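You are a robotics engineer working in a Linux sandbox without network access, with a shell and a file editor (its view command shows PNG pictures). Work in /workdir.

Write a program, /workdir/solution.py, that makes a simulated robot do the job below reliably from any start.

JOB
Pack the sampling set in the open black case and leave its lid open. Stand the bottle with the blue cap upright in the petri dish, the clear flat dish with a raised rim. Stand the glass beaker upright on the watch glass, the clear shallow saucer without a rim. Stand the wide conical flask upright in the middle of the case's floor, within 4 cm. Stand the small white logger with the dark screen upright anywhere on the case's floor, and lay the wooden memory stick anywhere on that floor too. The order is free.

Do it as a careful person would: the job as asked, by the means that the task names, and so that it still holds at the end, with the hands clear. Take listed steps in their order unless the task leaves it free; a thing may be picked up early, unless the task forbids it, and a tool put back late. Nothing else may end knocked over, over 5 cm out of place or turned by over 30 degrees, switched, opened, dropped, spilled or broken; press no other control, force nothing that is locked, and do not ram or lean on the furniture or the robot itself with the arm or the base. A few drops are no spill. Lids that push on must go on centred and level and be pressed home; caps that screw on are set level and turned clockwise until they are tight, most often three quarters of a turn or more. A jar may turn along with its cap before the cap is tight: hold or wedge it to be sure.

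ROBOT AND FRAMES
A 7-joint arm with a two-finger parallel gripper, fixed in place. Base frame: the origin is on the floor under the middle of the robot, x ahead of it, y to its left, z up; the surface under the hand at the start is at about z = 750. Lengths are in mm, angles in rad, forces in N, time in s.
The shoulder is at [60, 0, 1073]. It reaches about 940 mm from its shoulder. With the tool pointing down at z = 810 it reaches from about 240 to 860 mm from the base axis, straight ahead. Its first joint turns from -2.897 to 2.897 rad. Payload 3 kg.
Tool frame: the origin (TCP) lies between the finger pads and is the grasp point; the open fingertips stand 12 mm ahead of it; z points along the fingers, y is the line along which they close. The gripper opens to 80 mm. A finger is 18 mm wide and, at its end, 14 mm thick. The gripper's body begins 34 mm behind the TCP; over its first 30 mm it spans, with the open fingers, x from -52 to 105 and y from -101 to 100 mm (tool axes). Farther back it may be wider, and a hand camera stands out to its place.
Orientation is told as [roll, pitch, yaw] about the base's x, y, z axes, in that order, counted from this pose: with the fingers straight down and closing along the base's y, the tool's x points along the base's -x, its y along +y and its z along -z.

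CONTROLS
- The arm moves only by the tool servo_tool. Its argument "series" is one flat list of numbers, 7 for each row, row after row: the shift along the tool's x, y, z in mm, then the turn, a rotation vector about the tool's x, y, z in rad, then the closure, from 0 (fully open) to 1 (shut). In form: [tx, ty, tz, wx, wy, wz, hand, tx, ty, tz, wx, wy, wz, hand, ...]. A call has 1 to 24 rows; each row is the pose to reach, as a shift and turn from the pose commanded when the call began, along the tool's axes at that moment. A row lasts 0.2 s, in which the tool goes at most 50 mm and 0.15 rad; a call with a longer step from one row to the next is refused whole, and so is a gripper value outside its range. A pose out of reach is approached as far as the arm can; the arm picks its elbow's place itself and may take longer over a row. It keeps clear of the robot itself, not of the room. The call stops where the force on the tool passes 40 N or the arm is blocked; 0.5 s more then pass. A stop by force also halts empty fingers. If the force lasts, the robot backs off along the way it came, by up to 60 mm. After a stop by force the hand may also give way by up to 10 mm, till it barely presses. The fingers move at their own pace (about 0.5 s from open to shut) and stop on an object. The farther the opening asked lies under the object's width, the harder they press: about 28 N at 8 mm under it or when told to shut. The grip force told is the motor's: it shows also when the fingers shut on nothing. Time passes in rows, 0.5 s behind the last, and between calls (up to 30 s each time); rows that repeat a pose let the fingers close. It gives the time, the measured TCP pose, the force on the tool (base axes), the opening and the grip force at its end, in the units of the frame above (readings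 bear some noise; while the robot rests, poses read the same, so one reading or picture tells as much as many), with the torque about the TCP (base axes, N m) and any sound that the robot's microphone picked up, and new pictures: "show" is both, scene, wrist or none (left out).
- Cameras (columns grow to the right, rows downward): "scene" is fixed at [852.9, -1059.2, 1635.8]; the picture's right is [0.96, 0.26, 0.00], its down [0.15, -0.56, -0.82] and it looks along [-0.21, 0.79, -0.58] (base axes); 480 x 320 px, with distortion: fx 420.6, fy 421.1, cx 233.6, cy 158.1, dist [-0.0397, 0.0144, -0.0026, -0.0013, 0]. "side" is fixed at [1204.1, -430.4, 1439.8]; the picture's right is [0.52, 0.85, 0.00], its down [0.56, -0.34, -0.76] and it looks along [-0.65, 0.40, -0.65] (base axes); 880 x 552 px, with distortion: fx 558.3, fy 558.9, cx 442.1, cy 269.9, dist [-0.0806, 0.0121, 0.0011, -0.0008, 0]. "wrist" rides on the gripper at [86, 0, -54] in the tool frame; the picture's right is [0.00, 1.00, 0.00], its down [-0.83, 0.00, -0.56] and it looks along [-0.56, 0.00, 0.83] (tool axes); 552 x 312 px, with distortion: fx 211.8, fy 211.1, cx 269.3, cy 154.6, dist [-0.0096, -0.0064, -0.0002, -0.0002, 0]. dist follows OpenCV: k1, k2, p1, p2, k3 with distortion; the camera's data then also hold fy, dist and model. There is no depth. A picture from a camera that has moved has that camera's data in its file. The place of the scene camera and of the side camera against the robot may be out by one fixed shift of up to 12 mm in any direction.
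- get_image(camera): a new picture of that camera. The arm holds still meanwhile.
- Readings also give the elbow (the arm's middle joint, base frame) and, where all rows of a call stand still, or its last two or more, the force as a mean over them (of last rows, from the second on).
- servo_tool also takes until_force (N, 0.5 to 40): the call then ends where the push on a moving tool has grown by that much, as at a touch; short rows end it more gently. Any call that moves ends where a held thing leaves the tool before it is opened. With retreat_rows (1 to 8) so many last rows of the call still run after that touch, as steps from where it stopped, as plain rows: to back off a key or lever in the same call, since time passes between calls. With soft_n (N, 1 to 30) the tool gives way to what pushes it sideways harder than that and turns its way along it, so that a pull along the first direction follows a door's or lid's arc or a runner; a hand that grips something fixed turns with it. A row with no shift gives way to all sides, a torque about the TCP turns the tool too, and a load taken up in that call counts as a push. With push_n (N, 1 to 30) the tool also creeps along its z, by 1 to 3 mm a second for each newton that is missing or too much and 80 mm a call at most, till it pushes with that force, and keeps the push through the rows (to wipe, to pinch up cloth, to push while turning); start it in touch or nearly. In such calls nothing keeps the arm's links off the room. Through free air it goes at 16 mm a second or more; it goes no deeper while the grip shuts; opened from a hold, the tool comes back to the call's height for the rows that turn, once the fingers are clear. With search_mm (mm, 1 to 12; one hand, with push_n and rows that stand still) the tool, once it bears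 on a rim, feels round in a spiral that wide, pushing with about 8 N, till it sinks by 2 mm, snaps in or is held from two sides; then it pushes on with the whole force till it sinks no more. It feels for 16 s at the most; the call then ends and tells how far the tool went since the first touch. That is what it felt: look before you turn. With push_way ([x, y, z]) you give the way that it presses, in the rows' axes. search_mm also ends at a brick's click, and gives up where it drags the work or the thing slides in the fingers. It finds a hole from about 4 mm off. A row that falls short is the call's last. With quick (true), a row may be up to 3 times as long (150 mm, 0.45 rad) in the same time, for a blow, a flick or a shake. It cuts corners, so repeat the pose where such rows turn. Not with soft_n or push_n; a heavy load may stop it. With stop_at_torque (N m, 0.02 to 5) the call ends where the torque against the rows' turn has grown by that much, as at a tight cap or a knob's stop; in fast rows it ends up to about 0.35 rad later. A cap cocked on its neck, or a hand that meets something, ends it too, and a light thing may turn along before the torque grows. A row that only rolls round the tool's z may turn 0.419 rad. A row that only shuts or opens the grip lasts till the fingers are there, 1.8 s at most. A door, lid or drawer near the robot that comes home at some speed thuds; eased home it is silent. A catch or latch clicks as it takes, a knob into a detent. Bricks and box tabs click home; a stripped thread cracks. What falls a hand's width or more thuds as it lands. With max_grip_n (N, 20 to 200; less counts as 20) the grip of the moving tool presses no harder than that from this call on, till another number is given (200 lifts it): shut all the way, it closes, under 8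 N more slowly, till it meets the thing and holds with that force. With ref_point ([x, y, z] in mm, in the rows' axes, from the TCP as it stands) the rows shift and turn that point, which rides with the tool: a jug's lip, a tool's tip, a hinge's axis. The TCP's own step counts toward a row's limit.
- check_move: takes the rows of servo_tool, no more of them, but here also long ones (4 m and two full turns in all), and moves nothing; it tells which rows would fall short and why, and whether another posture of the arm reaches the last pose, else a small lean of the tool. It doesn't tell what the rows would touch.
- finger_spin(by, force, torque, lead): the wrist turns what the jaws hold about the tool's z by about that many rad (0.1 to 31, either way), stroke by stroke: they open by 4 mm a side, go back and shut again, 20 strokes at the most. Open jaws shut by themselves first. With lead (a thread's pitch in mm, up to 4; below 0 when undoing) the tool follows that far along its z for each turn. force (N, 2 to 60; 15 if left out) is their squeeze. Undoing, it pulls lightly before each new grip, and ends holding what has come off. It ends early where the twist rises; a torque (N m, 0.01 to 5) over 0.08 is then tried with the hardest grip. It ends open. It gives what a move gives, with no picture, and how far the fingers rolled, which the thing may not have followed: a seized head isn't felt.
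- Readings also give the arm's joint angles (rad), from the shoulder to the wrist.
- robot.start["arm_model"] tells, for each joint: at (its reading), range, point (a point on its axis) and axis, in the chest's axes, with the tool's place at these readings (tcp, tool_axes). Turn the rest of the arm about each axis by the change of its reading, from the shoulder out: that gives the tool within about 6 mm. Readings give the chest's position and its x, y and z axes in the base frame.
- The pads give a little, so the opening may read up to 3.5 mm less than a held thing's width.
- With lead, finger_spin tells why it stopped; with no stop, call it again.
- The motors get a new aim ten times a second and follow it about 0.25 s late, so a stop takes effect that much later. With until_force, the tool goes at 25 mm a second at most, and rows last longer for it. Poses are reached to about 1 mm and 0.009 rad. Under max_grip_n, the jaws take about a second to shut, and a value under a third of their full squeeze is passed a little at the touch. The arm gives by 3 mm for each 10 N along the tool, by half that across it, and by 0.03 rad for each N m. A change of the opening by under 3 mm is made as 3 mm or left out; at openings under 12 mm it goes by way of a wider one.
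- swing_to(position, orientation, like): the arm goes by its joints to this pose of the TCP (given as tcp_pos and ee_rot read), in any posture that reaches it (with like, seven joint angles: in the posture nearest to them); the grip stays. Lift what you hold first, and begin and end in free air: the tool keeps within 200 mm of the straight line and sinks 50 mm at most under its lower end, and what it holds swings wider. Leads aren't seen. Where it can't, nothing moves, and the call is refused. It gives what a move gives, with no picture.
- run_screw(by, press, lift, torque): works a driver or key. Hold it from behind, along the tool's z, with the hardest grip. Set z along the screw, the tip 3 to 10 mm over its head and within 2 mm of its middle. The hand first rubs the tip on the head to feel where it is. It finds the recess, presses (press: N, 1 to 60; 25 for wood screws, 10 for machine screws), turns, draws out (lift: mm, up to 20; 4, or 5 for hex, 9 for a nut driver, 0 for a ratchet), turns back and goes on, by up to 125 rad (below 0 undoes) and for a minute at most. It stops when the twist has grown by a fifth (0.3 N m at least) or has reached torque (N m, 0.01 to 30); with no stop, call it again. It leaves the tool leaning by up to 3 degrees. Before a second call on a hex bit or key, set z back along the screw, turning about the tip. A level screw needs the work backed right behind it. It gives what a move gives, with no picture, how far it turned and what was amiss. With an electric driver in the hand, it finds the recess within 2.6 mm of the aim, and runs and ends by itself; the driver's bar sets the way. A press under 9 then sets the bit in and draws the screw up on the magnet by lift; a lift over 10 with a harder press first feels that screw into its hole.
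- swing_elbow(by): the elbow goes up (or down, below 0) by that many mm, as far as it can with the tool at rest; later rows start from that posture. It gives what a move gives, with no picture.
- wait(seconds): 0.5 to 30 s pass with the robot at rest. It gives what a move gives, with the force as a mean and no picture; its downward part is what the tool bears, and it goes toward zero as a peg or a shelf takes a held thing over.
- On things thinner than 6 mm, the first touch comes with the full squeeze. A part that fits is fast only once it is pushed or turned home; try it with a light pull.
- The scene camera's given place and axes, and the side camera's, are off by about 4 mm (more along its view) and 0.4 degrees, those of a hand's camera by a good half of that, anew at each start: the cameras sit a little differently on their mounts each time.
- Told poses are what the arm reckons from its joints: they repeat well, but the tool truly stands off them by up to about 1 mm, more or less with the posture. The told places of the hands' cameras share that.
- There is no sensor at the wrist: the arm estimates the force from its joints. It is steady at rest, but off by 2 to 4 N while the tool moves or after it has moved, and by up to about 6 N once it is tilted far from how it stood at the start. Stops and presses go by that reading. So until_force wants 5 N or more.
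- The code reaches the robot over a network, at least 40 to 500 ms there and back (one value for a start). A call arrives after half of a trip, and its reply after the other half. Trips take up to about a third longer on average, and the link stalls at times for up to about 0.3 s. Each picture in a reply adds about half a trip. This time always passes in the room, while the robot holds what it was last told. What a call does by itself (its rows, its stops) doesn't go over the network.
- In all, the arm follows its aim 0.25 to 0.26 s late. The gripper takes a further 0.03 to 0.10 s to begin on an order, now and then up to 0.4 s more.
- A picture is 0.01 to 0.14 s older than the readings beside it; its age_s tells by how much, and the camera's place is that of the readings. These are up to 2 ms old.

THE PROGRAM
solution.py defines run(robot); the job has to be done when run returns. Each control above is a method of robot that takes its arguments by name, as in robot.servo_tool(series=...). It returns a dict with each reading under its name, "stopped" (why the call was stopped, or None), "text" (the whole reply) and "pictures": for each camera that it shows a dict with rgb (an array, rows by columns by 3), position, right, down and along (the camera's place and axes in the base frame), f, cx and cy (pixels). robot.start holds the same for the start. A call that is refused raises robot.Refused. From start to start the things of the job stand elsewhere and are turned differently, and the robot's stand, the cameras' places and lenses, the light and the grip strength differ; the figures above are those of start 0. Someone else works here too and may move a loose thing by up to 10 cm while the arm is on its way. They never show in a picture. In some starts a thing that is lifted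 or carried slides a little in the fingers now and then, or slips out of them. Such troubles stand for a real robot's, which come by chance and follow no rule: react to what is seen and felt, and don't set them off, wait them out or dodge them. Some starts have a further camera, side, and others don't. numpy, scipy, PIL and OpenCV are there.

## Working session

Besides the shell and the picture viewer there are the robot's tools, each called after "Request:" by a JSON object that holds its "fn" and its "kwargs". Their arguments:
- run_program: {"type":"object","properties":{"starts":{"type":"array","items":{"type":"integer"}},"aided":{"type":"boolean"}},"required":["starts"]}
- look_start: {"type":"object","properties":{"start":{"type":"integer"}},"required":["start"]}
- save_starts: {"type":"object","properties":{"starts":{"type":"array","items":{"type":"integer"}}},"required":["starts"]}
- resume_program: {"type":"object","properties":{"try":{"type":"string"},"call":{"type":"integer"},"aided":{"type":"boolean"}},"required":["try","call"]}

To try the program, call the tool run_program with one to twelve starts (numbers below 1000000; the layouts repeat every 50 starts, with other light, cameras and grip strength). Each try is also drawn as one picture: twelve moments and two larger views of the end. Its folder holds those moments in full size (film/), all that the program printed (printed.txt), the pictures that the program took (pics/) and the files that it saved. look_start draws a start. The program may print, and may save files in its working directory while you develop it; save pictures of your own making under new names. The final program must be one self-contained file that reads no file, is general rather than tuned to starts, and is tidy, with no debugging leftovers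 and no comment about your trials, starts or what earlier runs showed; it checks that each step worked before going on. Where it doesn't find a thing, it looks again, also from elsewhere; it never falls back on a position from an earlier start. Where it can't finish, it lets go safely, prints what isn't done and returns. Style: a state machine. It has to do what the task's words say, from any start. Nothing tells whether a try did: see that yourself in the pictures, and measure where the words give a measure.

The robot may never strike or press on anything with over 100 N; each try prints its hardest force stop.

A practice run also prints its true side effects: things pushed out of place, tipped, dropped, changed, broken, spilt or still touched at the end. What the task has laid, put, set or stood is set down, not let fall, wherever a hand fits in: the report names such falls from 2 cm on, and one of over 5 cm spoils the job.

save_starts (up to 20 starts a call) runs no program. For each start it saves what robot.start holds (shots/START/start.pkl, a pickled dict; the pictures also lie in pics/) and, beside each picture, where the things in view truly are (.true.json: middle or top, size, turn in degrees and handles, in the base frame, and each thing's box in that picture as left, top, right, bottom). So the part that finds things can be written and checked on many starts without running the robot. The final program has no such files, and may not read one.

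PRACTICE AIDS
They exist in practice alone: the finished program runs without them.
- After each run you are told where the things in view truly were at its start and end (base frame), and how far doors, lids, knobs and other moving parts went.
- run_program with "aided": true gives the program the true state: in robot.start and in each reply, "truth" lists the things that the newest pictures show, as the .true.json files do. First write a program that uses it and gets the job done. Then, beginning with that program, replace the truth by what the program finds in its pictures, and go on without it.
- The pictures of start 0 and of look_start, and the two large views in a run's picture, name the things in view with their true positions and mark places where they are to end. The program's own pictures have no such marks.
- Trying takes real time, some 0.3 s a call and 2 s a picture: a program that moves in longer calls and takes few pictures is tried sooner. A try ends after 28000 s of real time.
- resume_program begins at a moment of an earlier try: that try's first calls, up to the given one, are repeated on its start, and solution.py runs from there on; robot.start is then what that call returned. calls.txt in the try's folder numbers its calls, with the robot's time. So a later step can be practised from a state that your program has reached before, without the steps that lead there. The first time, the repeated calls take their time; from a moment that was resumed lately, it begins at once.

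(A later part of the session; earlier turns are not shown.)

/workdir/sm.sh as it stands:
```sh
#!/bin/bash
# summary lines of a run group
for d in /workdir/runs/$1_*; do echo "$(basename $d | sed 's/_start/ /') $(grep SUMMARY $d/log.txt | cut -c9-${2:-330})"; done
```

Request:
{"fn": "run_program", "kwargs": {"starts": [289,290,291,292,293,294,295,296,297,298,299,300], "aided": true}}

```text
start 289: the program ran to its end; ended at 284 s after 139 calls; force stops 0; side effects: none; picture: runs/030_start289/film.png
truly, at the start (base frame, mm): wooden memory stick middle [803.0, 127.0, 851.0], turned 55.0 degrees; tool case top [580.0, -268.0, 754.0], turned -135.0 degrees; room logger middle [869.0, 53.0, 884.0], turned 105.0 degrees; water bottle middle [298.0, -193.0, 818.0], turned 20.0 degrees; petri dish middle [691.0, -253.0, 761.0], turned -45.0 degrees; lab beaker middle [476.0, -86.0, 797.0], turned 100.0 degrees; watch glass middle [564.0, -380.0, 759.0], turned -45.0 degrees; conical flask middle [385.0, -429.0, 822.0], turned 169.0 degrees; ctrl key middle [501.0, 166.0, 771.0], slid to -0.0 (shut 0.0, open 3.0); fn key middle [518.0, 150.0, 771.0], slid to -0.0 (shut 0.0, open 3.0); cap middle [298.0, -193.0, 879.0], turned 20.0 degrees; alt key middle [535.0, 133.0, 771.0], slid to -0.0 (shut 0.0, open 3.0); shift key middle [514.0, 180.0, 771.0], slid to -0.0 (shut 0.0, open 3.0); backslash key middle [529.0, 165.0, 771.0], slid to -0.0 (shut 0.0, open 3.0); letter z key middle [543.0, 152.0, 771.0], slid to -0.0 (shut 0.0, open 3.0); letter x key middle [557.0, 139.0, 771.0], slid to -0.0 (shut 0.0, open 3.0)
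truly, at the end (base frame, mm): wooden memory stick middle [591.0, -167.0, 759.0], turned 180.0 degrees; tool case top [580.0, -268.0, 754.0], turned -135.0 degrees; room logger middle [501.0, -281.0, 792.0], turned -75.0 degrees; water bottle middle [690.0, -253.0, 826.0], turned -145.0 degrees; petri dish middle [691.0, -253.0, 761.0], turned -45.0 degrees; lab beaker middle [563.0, -380.0, 811.0], turned -45.0 degrees; watch glass middle [564.0, -380.0, 759.0], turned -45.0 degrees; conical flask middle [581.0, -270.0, 826.0], turned 152.0 degrees; logger key middle [501.0, -281.0, 831.0], slid to -0.0 (shut 0.0, open 2.0); cap middle [690.0, -253.0, 886.0], turned -145.0 degrees; tool case lid middle [677.0, -366.0, 933.0], turned to 100.0 degrees (shut 0.0, open 100.0); tool case middle [580.0, -268.0, 770.0], turned -135.0 degrees; 10 mm spanner middle [717.0, -330.0, 842.0], turned 47.0 degrees; small black box middle [721.0, -342.0, 792.0], turned -135.0 degrees; black box lid middle [730.0, -351.0, 793.0], turned -135.0 degrees; second ctrl key middle [690.0, -14.0, 771.0], slid to -0.0 (shut 0.0, open 3.0)
truly, parts that move: ctrl key slides from 0 (shut) to 3 (open) mm: -0 at the start, -0 to -0 on the way, -0 at the end; fn key slides from 0 (shut) to 3 (open) mm: -0 at the start, -0 to -0 on the way, -0 at the end; alt key slides from 0 (shut) to 3 (open) mm: -0 at the start, -0 to -0 on the way, -0 at the end; shift key slides from 0 (shut) to 3 (open) mm: -0 at the start, -0 to -0 on the way, -0 at the end; backslash key slides from 0 (shut) to 3 (open) mm: -0 at the start, -0 to -0 on the way, -0 at the end; letter z key slides from 0 (shut) to 3 (open) mm: -0 at the start, -0 to -0 on the way, -0 at the end; letter x key slides from 0 (shut) to 3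 (open) mm: -0 at the start, -0 to -0 on the way, -0 at the end; space key slides from 0 (shut) to 3 (open) mm: -0 at the start, -0 to -0 on the way, -0 at the end
All five things are packed.

start 290: the program ran to its end; ended at 213 s after 129 calls; force stops 0; side effects: none; picture: runs/030_start290/film.png
truly, at the start (base frame, mm): wooden memory stick middle [501.0, 702.0, 851.0], turned 144.0 degrees; tool case top [600.0, 270.0, 754.0], turned -90.0 degrees; room logger middle [590.0, 707.0, 884.0], turned -7.0 degrees; water bottle middle [329.0, 157.0, 818.0], turned 133.0 degrees; petri dish middle [668.0, 360.0, 761.0], turned 0.0 degrees; lab beaker middle [343.0, 337.0, 797.0], turned -177.0 degrees; watch glass middle [668.0, 180.0, 759.0], turned 0.0 degrees; conical flask middle [546.0, -28.0, 822.0], turned -124.0 degrees; space key middle [355.0, 524.0, 771.0], slid to -0.0 (shut 0.0, open 3.0); letter b key middle [352.0, 543.0, 771.0], slid to -0.0 (shut 0.0, open 3.0); letter n key middle [371.0, 544.0, 771.0], slid to -0.0 (shut 0.0, open 3.0); letter v key middle [333.0, 543.0, 771.0], slid to -0.0 (shut 0.0, open 3.0); alt key middle [284.0, 523.0, 771.0], slid to -0.0 (shut 0.0, open 3.0); letter m key middle [390.0, 544.0, 771.0], slid to -0.0 (shut 0.0, open 3.0); second alt key middle [426.0, 526.0, 771.0], slid to -0.0 (shut 0.0, open 3.0); letter c key middle [314.0, 542.0, 771.0], slid to -0.0 (shut 0.0, open 3.0)
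truly, at the end (base frame, mm): wooden memory stick middle [553.0, 351.0, 759.0], turned -60.0 degrees; tool case top [600.0, 270.0, 754.0], turned -90.0 degrees; room logger middle [569.0, 175.0, 792.0], turned 0.0 degrees; water bottle middle [668.0, 360.0, 826.0], turned -62.0 degrees; petri dish middle [668.0, 360.0, 761.0], turned 0.0 degrees; lab beaker middle [667.0, 180.0, 811.0], turned 2.0 degrees; watch glass middle [668.0, 180.0, 759.0], turned 0.0 degrees; conical flask middle [594.0, 268.0, 826.0], turned -64.0 degrees; logger key middle [569.0, 175.0, 831.0], slid to -0.0 (shut 0.0, open 2.0); cap middle [668.0, 360.0, 886.0], turned -62.0 degrees; tool case lid middle [738.0, 270.0, 933.0], turned to 100.0 degrees (shut 0.0, open 100.0); tool case middle [600.0, 270.0, 770.0], turned -90.0 degrees; 10 mm spanner middle [740.0, 324.0, 842.0], turned 92.0 degrees; small black box middle [752.0, 318.0, 792.0], turned -90.0 degrees; black box lid middle [764.0, 318.0, 793.0], turned -90.0 degrees; second ctrl key middle [498.0, 528.0, 771.0], slid to -0.0 (shut 0.0, open 3.0)
truly, parts that move: space key slides from 0 (shut) to 3 (open) mm: -0 at the start, -0 to -0 on the way, -0 at the end; letter b key slides from 0 (shut) to 3 (open) mm: -0 at the start, -0 to -0 on the way, -0 at the end; letter n key slides from 0 (shut) to 3 (open) mm: -0 at the start, -0 to -0 on the way, -0 at the end; letter v key slides from 0 (shut) to 3 (open) mm: -0 at the start, -0 to -0 on the way, -0 at the end; alt key slides from 0 (shut) to 3 (open) mm: -0 at the start, -0 to -0 on the way, -0 at the end; letter m key slides from 0 (shut) to 3 (open) mm: -0 at the start, -0 to -0 on the way, -0 at the end; second alt key slides from 0 (shut) to 3 (open) mm: -0 at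 the start, -0 to -0 on the way, -0 at the end; letter c key slides from 0 (shut) to 3 (open) mm: -0 at the start, -0 to -0 on the way, -0 at the end
All five things are packed.

start 291: the program ran to its end; ended at 301 s after 152 calls; force stops 0; side effects: none; picture: runs/030_start291/film.png
truly, at the start (base frame, mm): wooden memory stick middle [449.0, 710.0, 851.0], turned 98.0 degrees; tool case top [657.0, 246.0, 754.0], turned 179.0 degrees; room logger middle [539.0, 702.0, 884.0], turned -146.0 degrees; water bottle middle [299.0, 267.0, 818.0], turned 91.0 degrees; petri dish middle [746.0, 176.0, 761.0], turned -91.0 degrees; lab beaker middle [358.0, 360.0, 797.0], turned 77.0 degrees; watch glass middle [566.0, 180.0, 759.0], turned -91.0 degrees; conical flask middle [518.0, 42.0, 822.0], turned -147.0 degrees; cap middle [299.0, 267.0, 879.0], turned 91.0 degrees; second alt key middle [426.0, 526.0, 771.0], slid to -0.0 (shut 0.0, open 3.0); space key middle [355.0, 524.0, 771.0], slid to -0.0 (shut 0.0, open 3.0); sys key middle [450.0, 526.0, 771.0], slid to -0.0 (shut 0.0, open 3.0); menu key middle [474.0, 527.0, 771.0], slid to -0.0 (shut 0.0, open 3.0); comma key middle [409.0, 545.0, 771.0], slid to -0.0 (shut 0.0, open 3.0); letter m key middle [390.0, 544.0, 771.0], slid to -0.0 (shut 0.0, open 3.0); dot key middle [428.0, 545.0, 771.0], slid to -0.0 (shut 0.0, open 3.0)
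truly, at the end (base frame, mm): wooden memory stick middle [579.0, 295.0, 759.0], turned 164.0 degrees; tool case top [657.0, 246.0, 754.0], turned 179.0 degrees; room logger middle [644.0, 310.0, 792.0], turned -166.0 degrees; water bottle middle [746.0, 177.0, 826.0], turned -150.0 degrees; petri dish middle [746.0, 176.0, 761.0], turned -91.0 degrees; lab beaker middle [567.0, 178.0, 811.0], turned 146.0 degrees; watch glass middle [566.0, 180.0, 759.0], turned -91.0 degrees; conical flask middle [656.0, 237.0, 826.0], turned 91.0 degrees; logger key middle [644.0, 310.0, 831.0], slid to -0.0 (shut 0.0, open 2.0); small black box middle [742.0, 300.0, 815.0], turned -89.0 degrees; cap middle [746.0, 177.0, 886.0], turned -150.0 degrees; black box lid middle [760.0, 301.0, 817.0], turned -89.0 degrees; tool case lid middle [655.0, 108.0, 933.0], turned to 100.0 degrees (shut 0.0, open 100.0); tool case middle [657.0, 246.0, 770.0], turned 179.0 degrees; pad dot key middle [628.0, 531.0, 771.0], slid to -0.0 (shut 0.0, open 3.0); pad zero key middle [600.0, 530.0, 771.0], slid to -0.0 (shut 0.0, open 3.0)
truly, parts that move: second alt key slides from 0 (shut) to 3 (open) mm: -0 at the start, -0 to -0 on the way, -0 at the end; space key slides from 0 (shut) to 3 (open) mm: -0 at the start, -0 to -0 on the way, -0 at the end; sys key slides from 0 (shut) to 3 (open) mm: -0 at the start, -0 to -0 on the way, -0 at the end; menu key slides from 0 (shut) to 3 (open) mm: -0 at the start, -0 to -0 on the way, -0 at the end; comma key slides from 0 (shut) to 3 (open) mm: -0 at the start, -0 to -0 on the way, -0 at the end; letter m key slides from 0 (shut) to 3 (open) mm: -0 at the start, -0 to -0 on the way, -0 at the end; dot key slides from 0 (shut) to 3 (open) mm: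 -0 at the start, -0 to -0 on the way, -0 at the end; tool case lid turns from 0 (shut) to 100 (open) degrees: 100 at the start, 100 to 100 on the way, 100 at the end
All five things are packed.

start 292: the program ran to its end; ended at 220 s after 133 calls; force stops 0; side effects: none; picture: runs/030_start292/film.png
truly, at the start (base frame, mm): wooden memory stick middle [463.0, 716.0, 851.0], turned 93.0 degrees; tool case top [600.0, 270.0, 754.0], turned -90.0 degrees; room logger middle [575.0, 694.0, 884.0], turned -171.0 degrees; water bottle middle [362.0, 90.0, 818.0], turned 21.0 degrees; petri dish middle [668.0, 360.0, 761.0], turned 0.0 degrees; lab beaker middle [419.0, 303.0, 797.0], turned -8.0 degrees; watch glass middle [668.0, 180.0, 759.0], turned 0.0 degrees; conical flask middle [549.0, -73.0, 822.0], turned -142.0 degrees; cap middle [362.0, 90.0, 879.0], turned 21.0 degrees; tool case lid middle [738.0, 270.0, 933.0], turned to 100.0 degrees (shut 0.0, open 100.0); space key middle [355.0, 524.0, 771.0], slid to -0.0 (shut 0.0, open 3.0); second alt key middle [426.0, 526.0, 771.0], slid to -0.0 (shut 0.0, open 3.0); sys key middle [450.0, 526.0, 771.0], slid to -0.0 (shut 0.0, open 3.0); tool case middle [600.0, 270.0, 770.0], turned -90.0 degrees; alt key middle [284.0, 523.0, 771.0], slid to -0.0 (shut 0.0, open 3.0); letter n key middle [371.0, 544.0, 771.0], slid to -0.0 (shut 0.0, open 3.0)
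truly, at the end (base frame, mm): wooden memory stick middle [552.0, 349.0, 759.0], turned -75.0 degrees; tool case top [600.0, 270.0, 754.0], turned -90.0 degrees; room logger middle [537.0, 189.0, 792.0], turned 45.0 degrees; water bottle middle [665.0, 360.0, 826.0], turned -174.0 degrees; petri dish middle [668.0, 360.0, 761.0], turned 0.0 degrees; lab beaker middle [670.0, 180.0, 811.0], turned -178.0 degrees; watch glass middle [668.0, 180.0, 759.0], turned 0.0 degrees; conical flask middle [602.0, 269.0, 826.0], turned -83.0 degrees; logger key middle [537.0, 189.0, 831.0], slid to -0.0 (shut 0.0, open 2.0); cap middle [665.0, 360.0, 886.0], turned -174.0 degrees; tool case lid middle [738.0, 270.0, 933.0], turned to 100.0 degrees (shut 0.0, open 100.0); tool case middle [600.0, 270.0, 770.0], turned -90.0 degrees; small black box middle [752.0, 318.0, 792.0], turned -90.0 degrees; black box lid middle [764.0, 318.0, 793.0], turned -90.0 degrees; second ctrl key middle [498.0, 528.0, 771.0], slid to -0.0 (shut 0.0, open 3.0); left key middle [526.0, 528.0, 771.0], slid to -0.0 (shut 0.0, open 3.0)
truly, parts that move: tool case lid turns from 0 (shut) to 100 (open) degrees: 100 at the start, 100 to 100 on the way, 100 at the end; space key slides from 0 (shut) to 3 (open) mm: -0 at the start, -0 to -0 on the way, -0 at the end; second alt key slides from 0 (shut) to 3 (open) mm: -0 at the start, -0 to -0 on the way, -0 at the end; sys key slides from 0 (shut) to 3 (open) mm: -0 at the start, -0 to -0 on the way, -0 at the end; alt key slides from 0 (shut) to 3 (open) mm: -0 at the start, -0 to -0 on the way, -0 at the end; letter n key slides from 0 (shut) to 3 (open) mm: -0 at the start, -0 to -0 on the way, -0 at the end; menu key slides from 0 (shut) to 3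 (open) mm: -0 at the start, -0 to -0 on the way, -0 at the end; letter m key slides from 0 (shut) to 3 (open) mm: -0 at the start, -0 to -0 on the way, -0 at the end
All five things are packed.

start 293: the program ran to its end; ended at 289 s after 181 calls; force stops 0; side effects: none; picture: runs/030_start293/film.png
truly, at the start (base frame, mm): wooden memory stick middle [755.0, 273.0, 851.0], turned -139.0 degrees; tool case top [571.0, -252.0, 754.0], turned 43.0 degrees; room logger middle [943.0, 83.0, 884.0], turned -136.0 degrees; water bottle middle [410.0, -30.0, 818.0], turned 29.0 degrees; petri dish middle [459.0, -263.0, 761.0], turned 133.0 degrees; lab beaker middle [465.0, 65.0, 797.0], turned -113.0 degrees; watch glass middle [591.0, -141.0, 759.0], turned 133.0 degrees; conical flask middle [122.0, -259.0, 822.0], turned 105.0 degrees; tool case lid middle [477.0, -151.0, 933.0], turned to 100.0 degrees (shut 0.0, open 100.0); cap middle [410.0, -30.0, 879.0], turned 29.0 degrees; 10 mm spanner middle [425.0, -170.0, 753.0], turned -128.0 degrees; black box lid middle [655.0, -228.0, 808.0], turned -137.0 degrees; tool case middle [571.0, -252.0, 770.0], turned 43.0 degrees; small black box middle [658.0, -226.0, 796.0], turned -137.0 degrees; space key middle [587.0, 155.0, 771.0], slid to -0.0 (shut 0.0, open 3.0); second alt key middle [638.0, 106.0, 771.0], slid to -0.0 (shut 0.0, open 3.0)
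truly, at the end (base frame, mm): wooden memory stick middle [556.0, -355.0, 759.0], turned -92.0 degrees; room logger middle [614.0, -323.0, 792.0], turned -92.0 degrees; water bottle middle [460.0, -265.0, 826.0], turned -78.0 degrees; petri dish middle [459.0, -263.0, 761.0], turned 133.0 degrees; lab beaker middle [593.0, -141.0, 811.0], turned 162.0 degrees; watch glass middle [591.0, -141.0, 759.0], turned 133.0 degrees; conical flask middle [554.0, -269.0, 826.0], turned 178.0 degrees; tool case lid middle [477.0, -151.0, 933.0], turned to 100.0 degrees (shut 0.0, open 100.0); black box lid middle [669.0, -217.0, 811.0], turned -138.0 degrees; small black box middle [671.0, -216.0, 799.0], turned -138.0 degrees; cap middle [460.0, -265.0, 886.0], turned -78.0 degrees; logger key middle [614.0, -323.0, 831.0], slid to -0.0 (shut 0.0, open 2.0); tool case middle [571.0, -252.0, 770.0], turned 43.0 degrees; pad dot key middle [784.0, -34.0, 771.0], slid to -0.0 (shut 0.0, open 3.0); pad zero key middle [763.0, -14.0, 771.0], slid to -0.0 (shut 0.0, open 3.0); right key middle [737.0, 11.0, 771.0], slid to -0.0 (shut 0.0, open 3.0)
truly, parts that move: tool case lid turns from 0 (shut) to 100 (open) degrees: 100 at the start, 100 to 100 on the way, 100 at the end; space key slides from 0 (shut) to 3 (open) mm: -0 at the start, -0 to -0 on the way, -0 at the end; second alt key slides from 0 (shut) to 3 (open) mm: -0 at the start, -0 to -0 on the way, -0 at the end; alt key slides from 0 (shut) to 3 (open) mm: -0 at the start, -0 to -0 on the way, -0 at the end; fn key slides from 0 (shut) to 3 (open) mm: -0 at the start, -0 to -0 on the way, -0 at the end; ctrl key slides from 0 (shut) to 3 (open) mm: -0 at the start, -0 to -0 on the way, -0 at the end; letter c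 key slides from 0 (shut) to 3 (open) mm: -0 at the start, -0 to -0 on the way, -0 at the end; logger key slides from 0 (shut) to 2 (open) mm: -0 at the start, -0 to -0 on the way, -0 at the end
All five things are packed.

start 294: the program ran to its end; ended at 246 s after 139 calls; force stops 0; side effects: none; picture: runs/030_start294/film.png
truly, at the start (base frame, mm): wooden memory stick middle [749.0, 172.0, 851.0], turned 10.0 degrees; tool case top [515.0, -271.0, 754.0], turned -123.0 degrees; room logger middle [945.0, -7.0, 884.0], turned 148.0 degrees; water bottle middle [322.0, -135.0, 818.0], turned 58.0 degrees; petri dish middle [621.0, -232.0, 761.0], turned -33.0 degrees; lab beaker middle [461.0, 1.0, 797.0], turned 67.0 degrees; watch glass middle [524.0, -384.0, 759.0], turned -33.0 degrees; conical flask middle [217.0, -360.0, 822.0], turned -77.0 degrees; chromatograph plus key middle [262.0, 294.0, 974.0], slid to -0.0 (shut 0.0, open 2.0); chromatograph standby key middle [272.0, 284.0, 1163.0], slid to -0.0 (shut 0.0, open 2.0); ctrl key middle [501.0, 166.0, 771.0], slid to -0.0 (shut 0.0, open 3.0); fn key middle [518.0, 150.0, 771.0], slid to -0.0 (shut 0.0, open 3.0); shift key middle [514.0, 180.0, 771.0], slid to -0.0 (shut 0.0, open 3.0); alt key middle [535.0, 134.0, 771.0], slid to -0.0 (shut 0.0, open 3.0); backslash key middle [529.0, 165.0, 771.0], slid to -0.0 (shut 0.0, open 3.0); cap middle [322.0, -135.0, 879.0], turned 58.0 degrees
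truly, at the end (base frame, mm): wooden memory stick middle [517.0, -179.0, 759.0], turned -92.0 degrees; tool case top [515.0, -271.0, 754.0], turned -123.0 degrees; room logger middle [426.0, -293.0, 792.0], turned -77.0 degrees; water bottle middle [619.0, -232.0, 826.0], turned -94.0 degrees; petri dish middle [621.0, -232.0, 761.0], turned -33.0 degrees; lab beaker middle [523.0, -383.0, 811.0], turned -76.0 degrees; watch glass middle [524.0, -384.0, 759.0], turned -33.0 degrees; conical flask middle [508.0, -270.0, 826.0], turned -47.0 degrees; logger key middle [426.0, -293.0, 831.0], slid to -0.0 (shut 0.0, open 2.0); cap middle [619.0, -232.0, 886.0], turned -94.0 degrees; tool case lid middle [631.0, -346.0, 933.0], turned to 100.0 degrees (shut 0.0, open 100.0); tool case middle [515.0, -271.0, 770.0], turned -123.0 degrees; black box lid middle [698.0, -315.0, 790.0], turned -117.0 degrees; 10 mm spanner middle [673.0, -312.0, 753.0], turned 61.0 degrees; small black box middle [696.0, -315.0, 778.0], turned -117.0 degrees; menu key middle [672.0, 2.0, 771.0], slid to -0.0 (shut 0.0, open 3.0)
truly, parts that move: chromatograph plus key slides from 0 (shut) to 2 (open) mm: -0 at the start, -0 to -0 on the way, -0 at the end; chromatograph standby key slides from 0 (shut) to 2 (open) mm: -0 at the start, -0 to -0 on the way, -0 at the end; ctrl key slides from 0 (shut) to 3 (open) mm: -0 at the start, -0 to -0 on the way, -0 at the end; fn key slides from 0 (shut) to 3 (open) mm: -0 at the start, -0 to -0 on the way, -0 at the end; shift key slides from 0 (shut) to 3 (open) mm: -0 at the start, -0 to -0 on the way, -0 at the end; alt key slides from 0 (shut) to 3 (open) mm: -0 at the start, -0 to -0 on the way, -0 at the end; backslash key slides from 0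 (shut) to 3 (open) mm: -0 at the start, -0 to -0 on the way, -0 at the end; space key slides from 0 (shut) to 3 (open) mm: -0 at the start, -0 to -0 on the way, -0 at the end
All five things are packed.

start 295: the program ran to its end; ended at 322 s after 162 calls; force stops 0; side effects: none; picture: runs/030_start295/film.png
truly, at the start (base frame, mm): tool case top [632.0, 241.0, 754.0], turned 95.0 degrees; room logger middle [623.0, 713.0, 884.0], turned -159.0 degrees; water bottle middle [345.0, 141.0, 818.0], turned -162.0 degrees; petri dish middle [572.0, 145.0, 761.0], turned -175.0 degrees; lab beaker middle [387.0, 343.0, 797.0], turned 110.0 degrees; watch glass middle [556.0, 324.0, 759.0], turned -175.0 degrees; conical flask middle [397.0, -34.0, 822.0], turned 24.0 degrees; cap middle [345.0, 141.0, 879.0], turned -162.0 degrees; tool case lid middle [494.0, 228.0, 933.0], turned to 100.0 degrees (shut 0.0, open 100.0); 10 mm spanner middle [480.0, 176.0, 753.0], turned -78.0 degrees
truly, at the end (base frame, mm): wooden memory stick middle [704.0, 167.0, 759.0], turned -101.0 degrees; tool case top [632.0, 241.0, 754.0], turned 95.0 degrees; room logger middle [659.0, 323.0, 792.0], turned -40.0 degrees; water bottle middle [575.0, 146.0, 826.0], turned 98.0 degrees; petri dish middle [572.0, 145.0, 761.0], turned -175.0 degrees; lab beaker middle [556.0, 326.0, 811.0], turned -25.0 degrees; watch glass middle [556.0, 324.0, 759.0], turned -175.0 degrees; conical flask middle [634.0, 241.0, 826.0], turned 29.0 degrees; logger key middle [659.0, 323.0, 831.0], slid to -0.0 (shut 0.0, open 2.0); cap middle [575.0, 146.0, 886.0], turned 98.0 degrees; small black box middle [808.0, 318.0, 794.0], turned -96.0 degrees; tool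 case lid middle [494.0, 228.0, 933.0], turned to 100.0 degrees (shut 0.0, open 100.0); black box lid middle [815.0, 316.0, 783.0], turned -96.0 degrees; tool case middle [632.0, 241.0, 770.0], turned 95.0 degrees; sample vial middle [851.0, 254.0, 768.0], turned 1.0 degrees; vial cap middle [893.0, 254.0, 782.0], turned 0.0 degrees
truly, parts that move: tool case lid turns from 0 (shut) to 100 (open) degrees: 100 at the start, 100 to 100 on the way, 100 at the end; space key slides from 0 (shut) to 3 (open) mm: -0 at the start, -0 to -0 on the way, -0 at the end; second ctrl key slides from 0 (shut) to 3 (open) mm: -0 at the start, -0 to -0 on the way, -0 at the end; left key slides from 0 (shut) to 3 (open) mm: -0 at the start, -0 to -0 on the way, -0 at the end; second shift key slides from 0 (shut) to 3 (open) mm: -0 at the start, -0 to -0 on the way, -0 at the end; down key slides from 0 (shut) to 3 (open) mm: -0 at the start, -0 to -0 on the way, -0 at the end; second alt key slides from 0 (shut) to 3 (open) mm: -0 at the start, -0 to -0 on the way, -0 at the end; sys key slides from 0 (shut) to 3 (open) mm: -0 at the start, -0 to -0 on the way, -0 at the end
All five things are packed.

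start 296: the program ran to its end; ended at 240 s after 138 calls; force stops 0; side effects: none; picture: runs/030_start296/film.png
truly, at the start (base frame, mm): wooden memory stick middle [514.0, 557.0, 851.0], turned 84.0 degrees; tool case top [675.0, 74.0, 754.0], turned 145.0 degrees; room logger middle [713.0, 622.0, 884.0], turned -12.0 degrees; water bottle middle [382.0, -31.0, 818.0], turned 62.0 degrees; petri dish middle [709.0, -33.0, 761.0], turned -125.0 degrees; lab beaker middle [387.0, 187.0, 797.0], turned 80.0 degrees; watch glass middle [562.0, 70.0, 759.0], turned -125.0 degrees; conical flask middle [548.0, -191.0, 822.0], turned -162.0 degrees; tool case lid middle [595.0, -39.0, 933.0], turned to 100.0 degrees (shut 0.0, open 100.0); cap middle [382.0, -31.0, 879.0], turned 62.0 degrees; 10 mm spanner middle [625.0, -86.0, 753.0], turned -26.0 degrees; tool case middle [675.0, 74.0, 770.0], turned 145.0 degrees
truly, at the end (base frame, mm): wooden memory stick middle [661.0, 163.0, 759.0], turned 85.0 degrees; tool case top [675.0, 74.0, 754.0], turned 145.0 degrees; room logger middle [594.0, 152.0, 792.0], turned 54.0 degrees; water bottle middle [710.0, -31.0, 826.0], turned -169.0 degrees; petri dish middle [709.0, -33.0, 761.0], turned -125.0 degrees; lab beaker middle [562.0, 69.0, 811.0], turned 84.0 degrees; watch glass middle [562.0, 70.0, 759.0], turned -125.0 degrees; conical flask middle [678.0, 82.0, 826.0], turned -108.0 degrees; logger key middle [594.0, 152.0, 831.0], slid to -0.0 (shut 0.0, open 2.0); small black box middle [818.0, 194.0, 814.0], turned -83.0 degrees; cap middle [710.0, -31.0, 886.0], turned -169.0 degrees; black box lid middle [830.0, 195.0, 814.0], turned -83.0 degrees; tool case lid middle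 [595.0, -39.0, 933.0], turned to 100.0 degrees (shut 0.0, open 100.0); tool case middle [675.0, 74.0, 770.0], turned 145.0 degrees; vial cap middle [900.0, 104.0, 782.0], turned 0.0 degrees; mouse middle [757.0, 362.0, 766.0], turned 11.0 degrees
truly, parts that move: tool case lid turns from 0 (shut) to 100 (open) degrees: 100 at the start, 100 to 100 on the way, 100 at the end; second alt key slides from 0 (shut) to 3 (open) mm: -0 at the start, -0 to -0 on the way, -0 at the end; space key slides from 0 (shut) to 3 (open) mm: -0 at the start, -0 to -0 on the way, -0 at the end; sys key slides from 0 (shut) to 3 (open) mm: -0 at the start, -0 to -0 on the way, -0 at the end; menu key slides from 0 (shut) to 3 (open) mm: -0 at the start, -0 to -0 on the way, -0 at the end; monitor screen turns from 0 (shut) to 14 (open) degrees: -0 at the start, -0.1 to -0 on the way, -0.1 at the end; backspace key slides from 0 (shut) to 3 (open) mm: -0 at the start, -0 to -0 on the way, -0 at the end; pgdn key slides from 0 (shut) to 3 (open) mm: -0 at the start, -0 to -0 on the way, -0 at the end
All five things are packed.

start 297: the program ran to its end; ended at 312 s after 150 calls; force stops 0; side effects: none; picture: runs/030_start297/film.png
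truly, at the start (base frame, mm): wooden memory stick middle [396.0, 735.0, 851.0], turned -109.0 degrees; tool case top [607.0, 282.0, 754.0], turned 11.0 degrees; room logger middle [608.0, 700.0, 884.0], turned 8.0 degrees; water bottle middle [335.0, 208.0, 818.0], turned 69.0 degrees; petri dish middle [505.0, 331.0, 761.0], turned 101.0 degrees; lab beaker middle [303.0, 333.0, 797.0], turned -85.0 degrees; watch glass middle [682.0, 367.0, 759.0], turned 101.0 degrees; conical flask middle [596.0, 3.0, 822.0], turned -55.0 degrees; cap middle [335.0, 208.0, 879.0], turned 69.0 degrees; tool case lid middle [579.0, 417.0, 933.0], turned to 100.0 degrees (shut 0.0, open 100.0); tool case middle [607.0, 282.0, 770.0], turned 11.0 degrees
truly, at the end (base frame, mm): wooden memory stick middle [691.0, 267.0, 759.0], turned 145.0 degrees; tool case top [605.0, 283.0, 754.0], turned 11.0 degrees; room logger middle [538.0, 219.0, 792.0], turned 162.0 degrees; water bottle middle [505.0, 329.0, 826.0], turned -25.0 degrees; petri dish middle [504.0, 331.0, 761.0], turned 101.0 degrees; lab beaker middle [683.0, 366.0, 811.0], turned 132.0 degrees; watch glass middle [681.0, 367.0, 759.0], turned 101.0 degrees; conical flask middle [608.0, 283.0, 826.0], turned -44.0 degrees; logger key middle [538.0, 219.0, 831.0], slid to -0.0 (shut 0.0, open 2.0); cap middle [505.0, 329.0, 886.0], turned -25.0 degrees; tool case lid middle [578.0, 419.0, 933.0], turned to 100.0 degrees (shut 0.0, open 100.0); tool case middle [605.0, 283.0, 770.0], turned 11.0 degrees; small black box middle [806.0, 325.0, 794.0], turned -91.0 degrees; vial cap middle [850.0, 254.0, 782.0], turned 1.0 degrees; black box lid middle [813.0, 324.0, 784.0], turned -91.0 degrees; vial cap middle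 [893.0, 254.0, 782.0], turned 0.0 degrees
truly, parts that move: tool case lid turns from 0 (shut) to 100 (open) degrees: 100 at the start, 100 to 100 on the way, 100 at the end; second alt key slides from 0 (shut) to 3 (open) mm: -0 at the start, -0 to -0 on the way, -0 at the end; space key slides from 0 (shut) to 3 (open) mm: -0 at the start, -0 to -0 on the way, -0 at the end; sys key slides from 0 (shut) to 3 (open) mm: -0 at the start, -0 to -0 on the way, -0 at the end; menu key slides from 0 (shut) to 3 (open) mm: -0 at the start, -0 to -0 on the way, -0 at the end; logger key slides from 0 (shut) to 2 (open) mm: -0 at the start, -0 to -0 on the way, -0 at the end; monitor screen turns from 0 (shut) to 14 (open) degrees: -0 at the start, -0.1 to -0 on the way, -0.1 at the end; prt key slides from 0 (shut) to 3 (open) mm: -0 at the start, -0 to -0 on the way, -0 at the end
All five things are packed.

start 298: the program ran to its end; ended at 204 s after 131 calls; force stops 0; side effects: none; picture: runs/030_start298/film.png
truly, at the start (base frame, mm): wooden memory stick middle [584.0, 679.0, 851.0], turned -88.0 degrees; tool case top [650.0, 220.0, 754.0], turned -90.0 degrees; room logger middle [698.0, 660.0, 884.0], turned 87.0 degrees; water bottle middle [415.0, 59.0, 818.0], turned -71.0 degrees; petri dish middle [718.0, 310.0, 761.0], turned 0.0 degrees; lab beaker middle [394.0, 246.0, 797.0], turned 156.0 degrees; watch glass middle [718.0, 130.0, 759.0], turned 0.0 degrees; conical flask middle [460.0, -155.0, 822.0], turned 99.0 degrees; cap middle [415.0, 59.0, 879.0], turned -71.0 degrees; tool case middle [650.0, 220.0, 770.0], turned -90.0 degrees; tool case lid middle [788.0, 220.0, 933.0], turned to 100.0 degrees (shut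 0.0, open 100.0); space key middle [405.0, 474.0, 771.0], slid to -0.0 (shut 0.0, open 3.0); second alt key middle [476.0, 476.0, 771.0], slid to -0.0 (shut 0.0, open 3.0); alt key middle [334.0, 473.0, 771.0], slid to -0.0 (shut 0.0, open 3.0); sys key middle [500.0, 476.0, 771.0], slid to -0.0 (shut 0.0, open 3.0); fn key middle [310.0, 472.0, 771.0], slid to -0.0 (shut 0.0, open 3.0)
truly, at the end (base frame, mm): wooden memory stick middle [586.0, 139.0, 759.0], turned 135.0 degrees; tool case top [650.0, 220.0, 754.0], turned -90.0 degrees; room logger middle [585.0, 298.0, 792.0], turned 105.0 degrees; water bottle middle [716.0, 308.0, 826.0], turned 124.0 degrees; petri dish middle [718.0, 310.0, 761.0], turned 0.0 degrees; lab beaker middle [716.0, 130.0, 811.0], turned -14.0 degrees; watch glass middle [718.0, 130.0, 759.0], turned 0.0 degrees; conical flask middle [650.0, 219.0, 826.0], turned -171.0 degrees; logger key middle [585.0, 298.0, 831.0], slid to -0.0 (shut 0.0, open 2.0); cap middle [716.0, 308.0, 886.0], turned 124.0 degrees; tool case lid middle [788.0, 220.0, 933.0], turned to 100.0 degrees (shut 0.0, open 100.0); tool case middle [650.0, 220.0, 770.0], turned -90.0 degrees; small black box middle [802.0, 268.0, 792.0], turned -90.0 degrees; black box lid middle [814.0, 268.0, 793.0], turned -90.0 degrees; second ctrl key middle [548.0, 478.0, 771.0], slid to -0.0 (shut 0.0, open 3.0); left key middle [576.0, 478.0, 771.0], slid to -0.0 (shut 0.0, open 3.0)
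truly, parts that move: tool case lid turns from 0 (shut) to 100 (open) degrees: 100 at the start, 100 to 100 on the way, 100 at the end; space key slides from 0 (shut) to 3 (open) mm: -0 at the start, -0 to -0 on the way, -0 at the end; second alt key slides from 0 (shut) to 3 (open) mm: -0 at the start, -0 to -0 on the way, -0 at the end; alt key slides from 0 (shut) to 3 (open) mm: -0 at the start, -0 to -0 on the way, -0 at the end; sys key slides from 0 (shut) to 3 (open) mm: -0 at the start, -0 to -0 on the way, -0 at the end; fn key slides from 0 (shut) to 3 (open) mm: -0 at the start, -0 to -0 on the way, -0 at the end; chromatograph standby key slides from 0 (shut) to 2 (open) mm: -0 at the start, -0 to -0 on the way, -0 at the end; backspace key slides from 0 (shut) to 3 (open) mm: -0 at the start, -0 to -0 on the way, -0 at the end
All five things are packed.

start 299: the program ran to its end; ended at 264 s after 184 calls; force stops 0; side effects: ferrule box lid was pushed out of place; picture: runs/030_start299/film.png
truly, at the start (base frame, mm): wooden memory stick middle [796.0, 304.0, 851.0], turned -32.0 degrees; tool case top [541.0, -324.0, 754.0], turned 50.0 degrees; room logger middle [933.0, 100.0, 884.0], turned -17.0 degrees; water bottle middle [433.0, -50.0, 818.0], turned 53.0 degrees; petri dish middle [431.0, -350.0, 761.0], turned 140.0 degrees; lab beaker middle [551.0, -8.0, 797.0], turned 115.0 degrees; watch glass middle [546.0, -212.0, 759.0], turned 140.0 degrees; conical flask middle [207.0, -250.0, 822.0], turned 34.0 degrees; cap middle [433.0, -50.0, 879.0], turned 53.0 degrees; chromatograph standby key middle [272.0, 354.0, 1163.0], slid to -0.0 (shut 0.0, open 2.0); tool case lid middle [435.0, -236.0, 933.0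], turned to 100.0 degrees (shut 0.0, open 100.0); fn key middle [518.0, 221.0, 771.0], slid to -0.0 (shut 0.0, open 3.0); alt key middle [535.0, 204.0, 771.0], slid to -0.0 (shut 0.0, open 3.0); ctrl key middle [501.0, 237.0, 771.0], slid to -0.0 (shut 0.0, open 3.0); space key middle [587.0, 155.0, 771.0], slid to -0.0 (shut 0.0, open 3.0); letter z key middle [543.0, 223.0, 771.0], slid to -0.0 (shut 0.0, open 3.0)
truly, at the end (base frame, mm): wooden memory stick middle [615.0, -283.0, 759.0], turned 5.0 degrees; tool case top [541.0, -324.0, 754.0], turned 50.0 degrees; room logger middle [526.0, -416.0, 792.0], turned 171.0 degrees; water bottle middle [430.0, -352.0, 826.0], turned -47.0 degrees; petri dish middle [431.0, -350.0, 761.0], turned 140.0 degrees; lab beaker middle [546.0, -213.0, 811.0], turned 95.0 degrees; watch glass middle [546.0, -212.0, 759.0], turned 140.0 degrees; conical flask middle [541.0, -325.0, 826.0], turned 65.0 degrees; logger key middle [526.0, -416.0, 831.0], slid to -0.0 (shut 0.0, open 2.0); cap middle [430.0, -352.0, 886.0], turned -47.0 degrees; tool case lid middle [435.0, -236.0, 933.0], turned to 100.0 degrees (shut 0.0, open 100.0); vial cap middle [745.0, -386.0, 782.0], turned -45.0 degrees; tool case middle [541.0, -324.0, 770.0], turned 50.0 degrees; vial cap middle [776.0, -355.0, 782.0], turned -45.0 degrees; vial cap middle [776.0, -416.0, 782.0], turned -45.0 degrees; sample vial middle [776.0, -416.0, 768.0], turned -45.0 degrees
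truly, parts that move: chromatograph standby key slides from 0 (shut) to 2 (open) mm: -0 at the start, -0 to -0 on the way, -0 at the end; tool case lid turns from 0 (shut) to 100 (open) degrees: 100 at the start, 100 to 100 on the way, 100 at the end; fn key slides from 0 (shut) to 3 (open) mm: -0 at the start, -0 to -0 on the way, -0 at the end; alt key slides from 0 (shut) to 3 (open) mm: -0 at the start, -0 to -0 on the way, -0 at the end; ctrl key slides from 0 (shut) to 3 (open) mm: -0 at the start, -0 to -0 on the way, -0 at the end; space key slides from 0 (shut) to 3 (open) mm: -0 at the start, -0 to -0 on the way, -0 at the end; letter z key slides from 0 (shut) to 3 (open) mm: -0 at the start, -0 to -0 on the way, -0 at the end; second alt key slides from 0 (shut) to 3 (open) mm: -0 at the start, -0 to -0 on the way, -0 at the end
All five things are packed.

start 300: the program ran to its end; ended at 271 s after 166 calls; force stops 0; side effects: none; picture: runs/030_start300/film.png
truly, at the start (base frame, mm): wooden memory stick middle [790.0, 216.0, 851.0], turned 116.0 degrees; tool case top [682.0, -260.0, 754.0], turned -44.0 degrees; room logger middle [930.0, 62.0, 884.0], turned 144.0 degrees; water bottle middle [466.0, 16.0, 818.0], turned -41.0 degrees; petri dish middle [664.0, -149.0, 761.0], turned 46.0 degrees; lab beaker middle [499.0, -83.0, 797.0], turned 38.0 degrees; watch glass middle [793.0, -274.0, 760.0], turned 47.0 degrees; conical flask middle [417.0, -426.0, 822.0], turned 178.0 degrees; chromatograph standby key middle [308.0, 319.0, 1163.0], slid to -0.0 (shut 0.0, open 2.0); chromatograph cool key middle [289.0, 337.0, 1163.0], slid to -0.0 (shut 0.0, open 2.0); chromatograph plus key middle [298.0, 329.0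, 974.0], slid to -0.0 (shut 0.0, open 2.0); chromatograph stop key middle [272.0, 354.0, 1163.0], slid to -0.0 (shut 0.0, open 2.0); chromatograph start key middle [255.0, 371.0, 1163.0], slid to -0.0 (shut 0.0, open 2.0); chromatograph minus key middle [265.0, 361.0, 974.0], slid to -0.0 (shut 0.0, open 2.0); cap middle [466.0, 16.0, 879.0], turned -41.0 degrees; ctrl key middle [536.0, 202.0, 771.0], slid to -0.0 (shut 0.0, open 3.0)
truly, at the end (base frame, mm): wooden memory stick middle [581.0, -251.0, 759.0], turned 16.0 degrees; tool case top [682.0, -260.0, 754.0], turned -44.0 degrees; room logger middle [627.0, -318.0, 792.0], turned 136.0 degrees; water bottle middle [663.0, -149.0, 826.0], turned -114.0 degrees; petri dish middle [664.0, -149.0, 761.0], turned 46.0 degrees; lab beaker middle [799.0, -274.0, 811.0], turned -27.0 degrees; watch glass middle [800.0, -275.0, 759.0], turned 49.0 degrees; conical flask middle [658.0, -247.0, 826.0], turned -121.0 degrees; logger key middle [627.0, -318.0, 831.0], slid to -0.0 (shut 0.0, open 2.0); cap middle [663.0, -149.0, 886.0], turned -114.0 degrees; tool case lid middle [777.0, -161.0, 933.0], turned to 100.0 degrees (shut 0.0, open 100.0); small black box middle [714.0, -302.0, 796.0], turned -111.0 degrees; black box lid middle [728.0, -308.0, 798.0], turned -111.0 degrees; tool case middle [682.0, -260.0, 770.0], turned -44.0 degrees; vial cap middle [780.0, -421.0, 782.0], turned -45.0 degrees; vial cap middle [811.0, -391.0, 782.0], turned -45.0 degrees
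truly, parts that move: chromatograph standby key slides from 0 (shut) to 2 (open) mm: -0 at the start, -0 to -0 on the way, -0 at the end; chromatograph cool key slides from 0 (shut) to 2 (open) mm: -0 at the start, -0 to -0 on the way, -0 at the end; chromatograph plus key slides from 0 (shut) to 2 (open) mm: -0 at the start, -0 to -0 on the way, -0 at the end; chromatograph stop key slides from 0 (shut) to 2 (open) mm: -0 at the start, -0 to -0 on the way, -0 at the end; chromatograph start key slides from 0 (shut) to 2 (open) mm: -0 at the start, -0 to -0 on the way, -0 at the end; chromatograph minus key slides from 0 (shut) to 2 (open) mm: -0 at the start, -0 to -0 on the way, -0 at the end; ctrl key slides from 0 (shut) to 3 (open) mm: -0 at the start, -0 to -0 on the way, -0 at the end; tool case lid turns from 0 (shut) to 100 (open) degrees: 100 at the start, 100 to 100 on the way, 100 at the end
All five things are packed.
```

```bash
cd /workdir && ./sm.sh 030 260; grep -h -E "^  (ws|case) " runs/030_*/log.txt | cut -c1-40 | paste - - | head -40
```

```text
030 289 woo log bea1 bot1 fla2 668s calls140 moved conical flask 60 t0 @approach bottle; relocate flask
030 290 woo log bea1 bot0 fla6 512s calls130 
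030 291 woo log bea2 bot1 fla9 637s calls153 moved conical flask 52 t0 @approach flask; moved conical flask 12 t0 @approach flask; relocate flask
030 292 woo log bea2 bot3 fla2 503s calls134 
030 293 woo log bea2 bot2 fla24 615s calls182 push_box box; moved wooden memory stick 78 t0 @approach stick; relocate stick; slide@try_hold logger [ -6.8  -6.4 -20.5] true[ -5.9  -5.6 -21. ]; release logger; relocate logger
030 294 woo log bea1 bot2 fla7 555s calls140 moved conical flask 65 t0 @approach flask; relocate flask
030 295 woo log bea2 bot3 fla2 693s calls163 retry bottle; moved conical flask 67 t0 @approach flask; moved conical flask 15 t0 @approach flask; relocate flask
030 296 woo log bea1 bot2 fla9 539s calls139 
030 297 woo log bea2 bot2 fla3 620s calls151 moved wooden memory stick 30 t0 @approach stick; relocate stick
030 298 woo log bea2 bot3 fla1 498s calls132 
030 299 woo log bea1 bot2 fla1 639s calls185 stop@grasp stick:stopped in row 4: the held thing left the tool; the commande; release stick; relocate stick; moved small black box 20 t82 @carry stick; moved black box lid 18 t88 @carry stick; slide@aim stick [ 0. 
030 300 woo log bea1 bot1 fla27 594s calls167 moved watch glass 2 t0 @grasp box; shift box; moved watch glass 6 t0 @shift box; release box; relocate box; moved lab beaker 63 t0 @approach beaker; moved lab beaker 20 t0 @approach beaker; relocate beaker; moved l
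  ws [703.6 191.1] -45.0 0.56	  case [ 582.9 -271.5] -135.1 0.54 {'nam
  ws [360.9 681.9] -0.2 0.59	  case [598.6 269.4] -90.1 0.56 {'name':
  ws [358.5 679.4] 0.6 0.70	  case [655.9 243.8] -179.5 0.56 {'name'
  ws [363.3 680.8] 0.3 0.65	  case [610.7 269.6] -89.7 0.56 {'name':
  ws [697.4 257.9] -45.5 0.42	  case [ 570.3 -252.1] 42.6 0.41 {'name'
  ws [700.3 192.4] -44.7 0.55	  case [ 514.5 -268.4] -121.4 0.42 {'nam
  ws [363.1 684.5] 1.1 0.38	  case [629.1 239.1] 94.8 0.54 {'name': 
  ws [411.1 526. ] 0.6 0.65	  case [674.7  69.4] 144.2 0.48 {'name':
  ws [316.5 582.9] -9.2 0.14	  case [720.  316.4] 29.8 0.20 {'name': 
  ws [361.  679.7] 0.4 0.41	  case [606.4 278.9] 12.1 0.50 {'name': 
  ws [399.1 632. ] 0.1 0.60	  case [645.6 220.2] -89.8 0.37 {'name':
  ws [701.2 262.1] -45.1 0.50	  case [ 540.1 -322.4] 50.8 0.49 {'name'
  ws [736.1 227.5] -44.6 0.44	  case [ 677.  -254.6] -43.8 0.39 {'name
```

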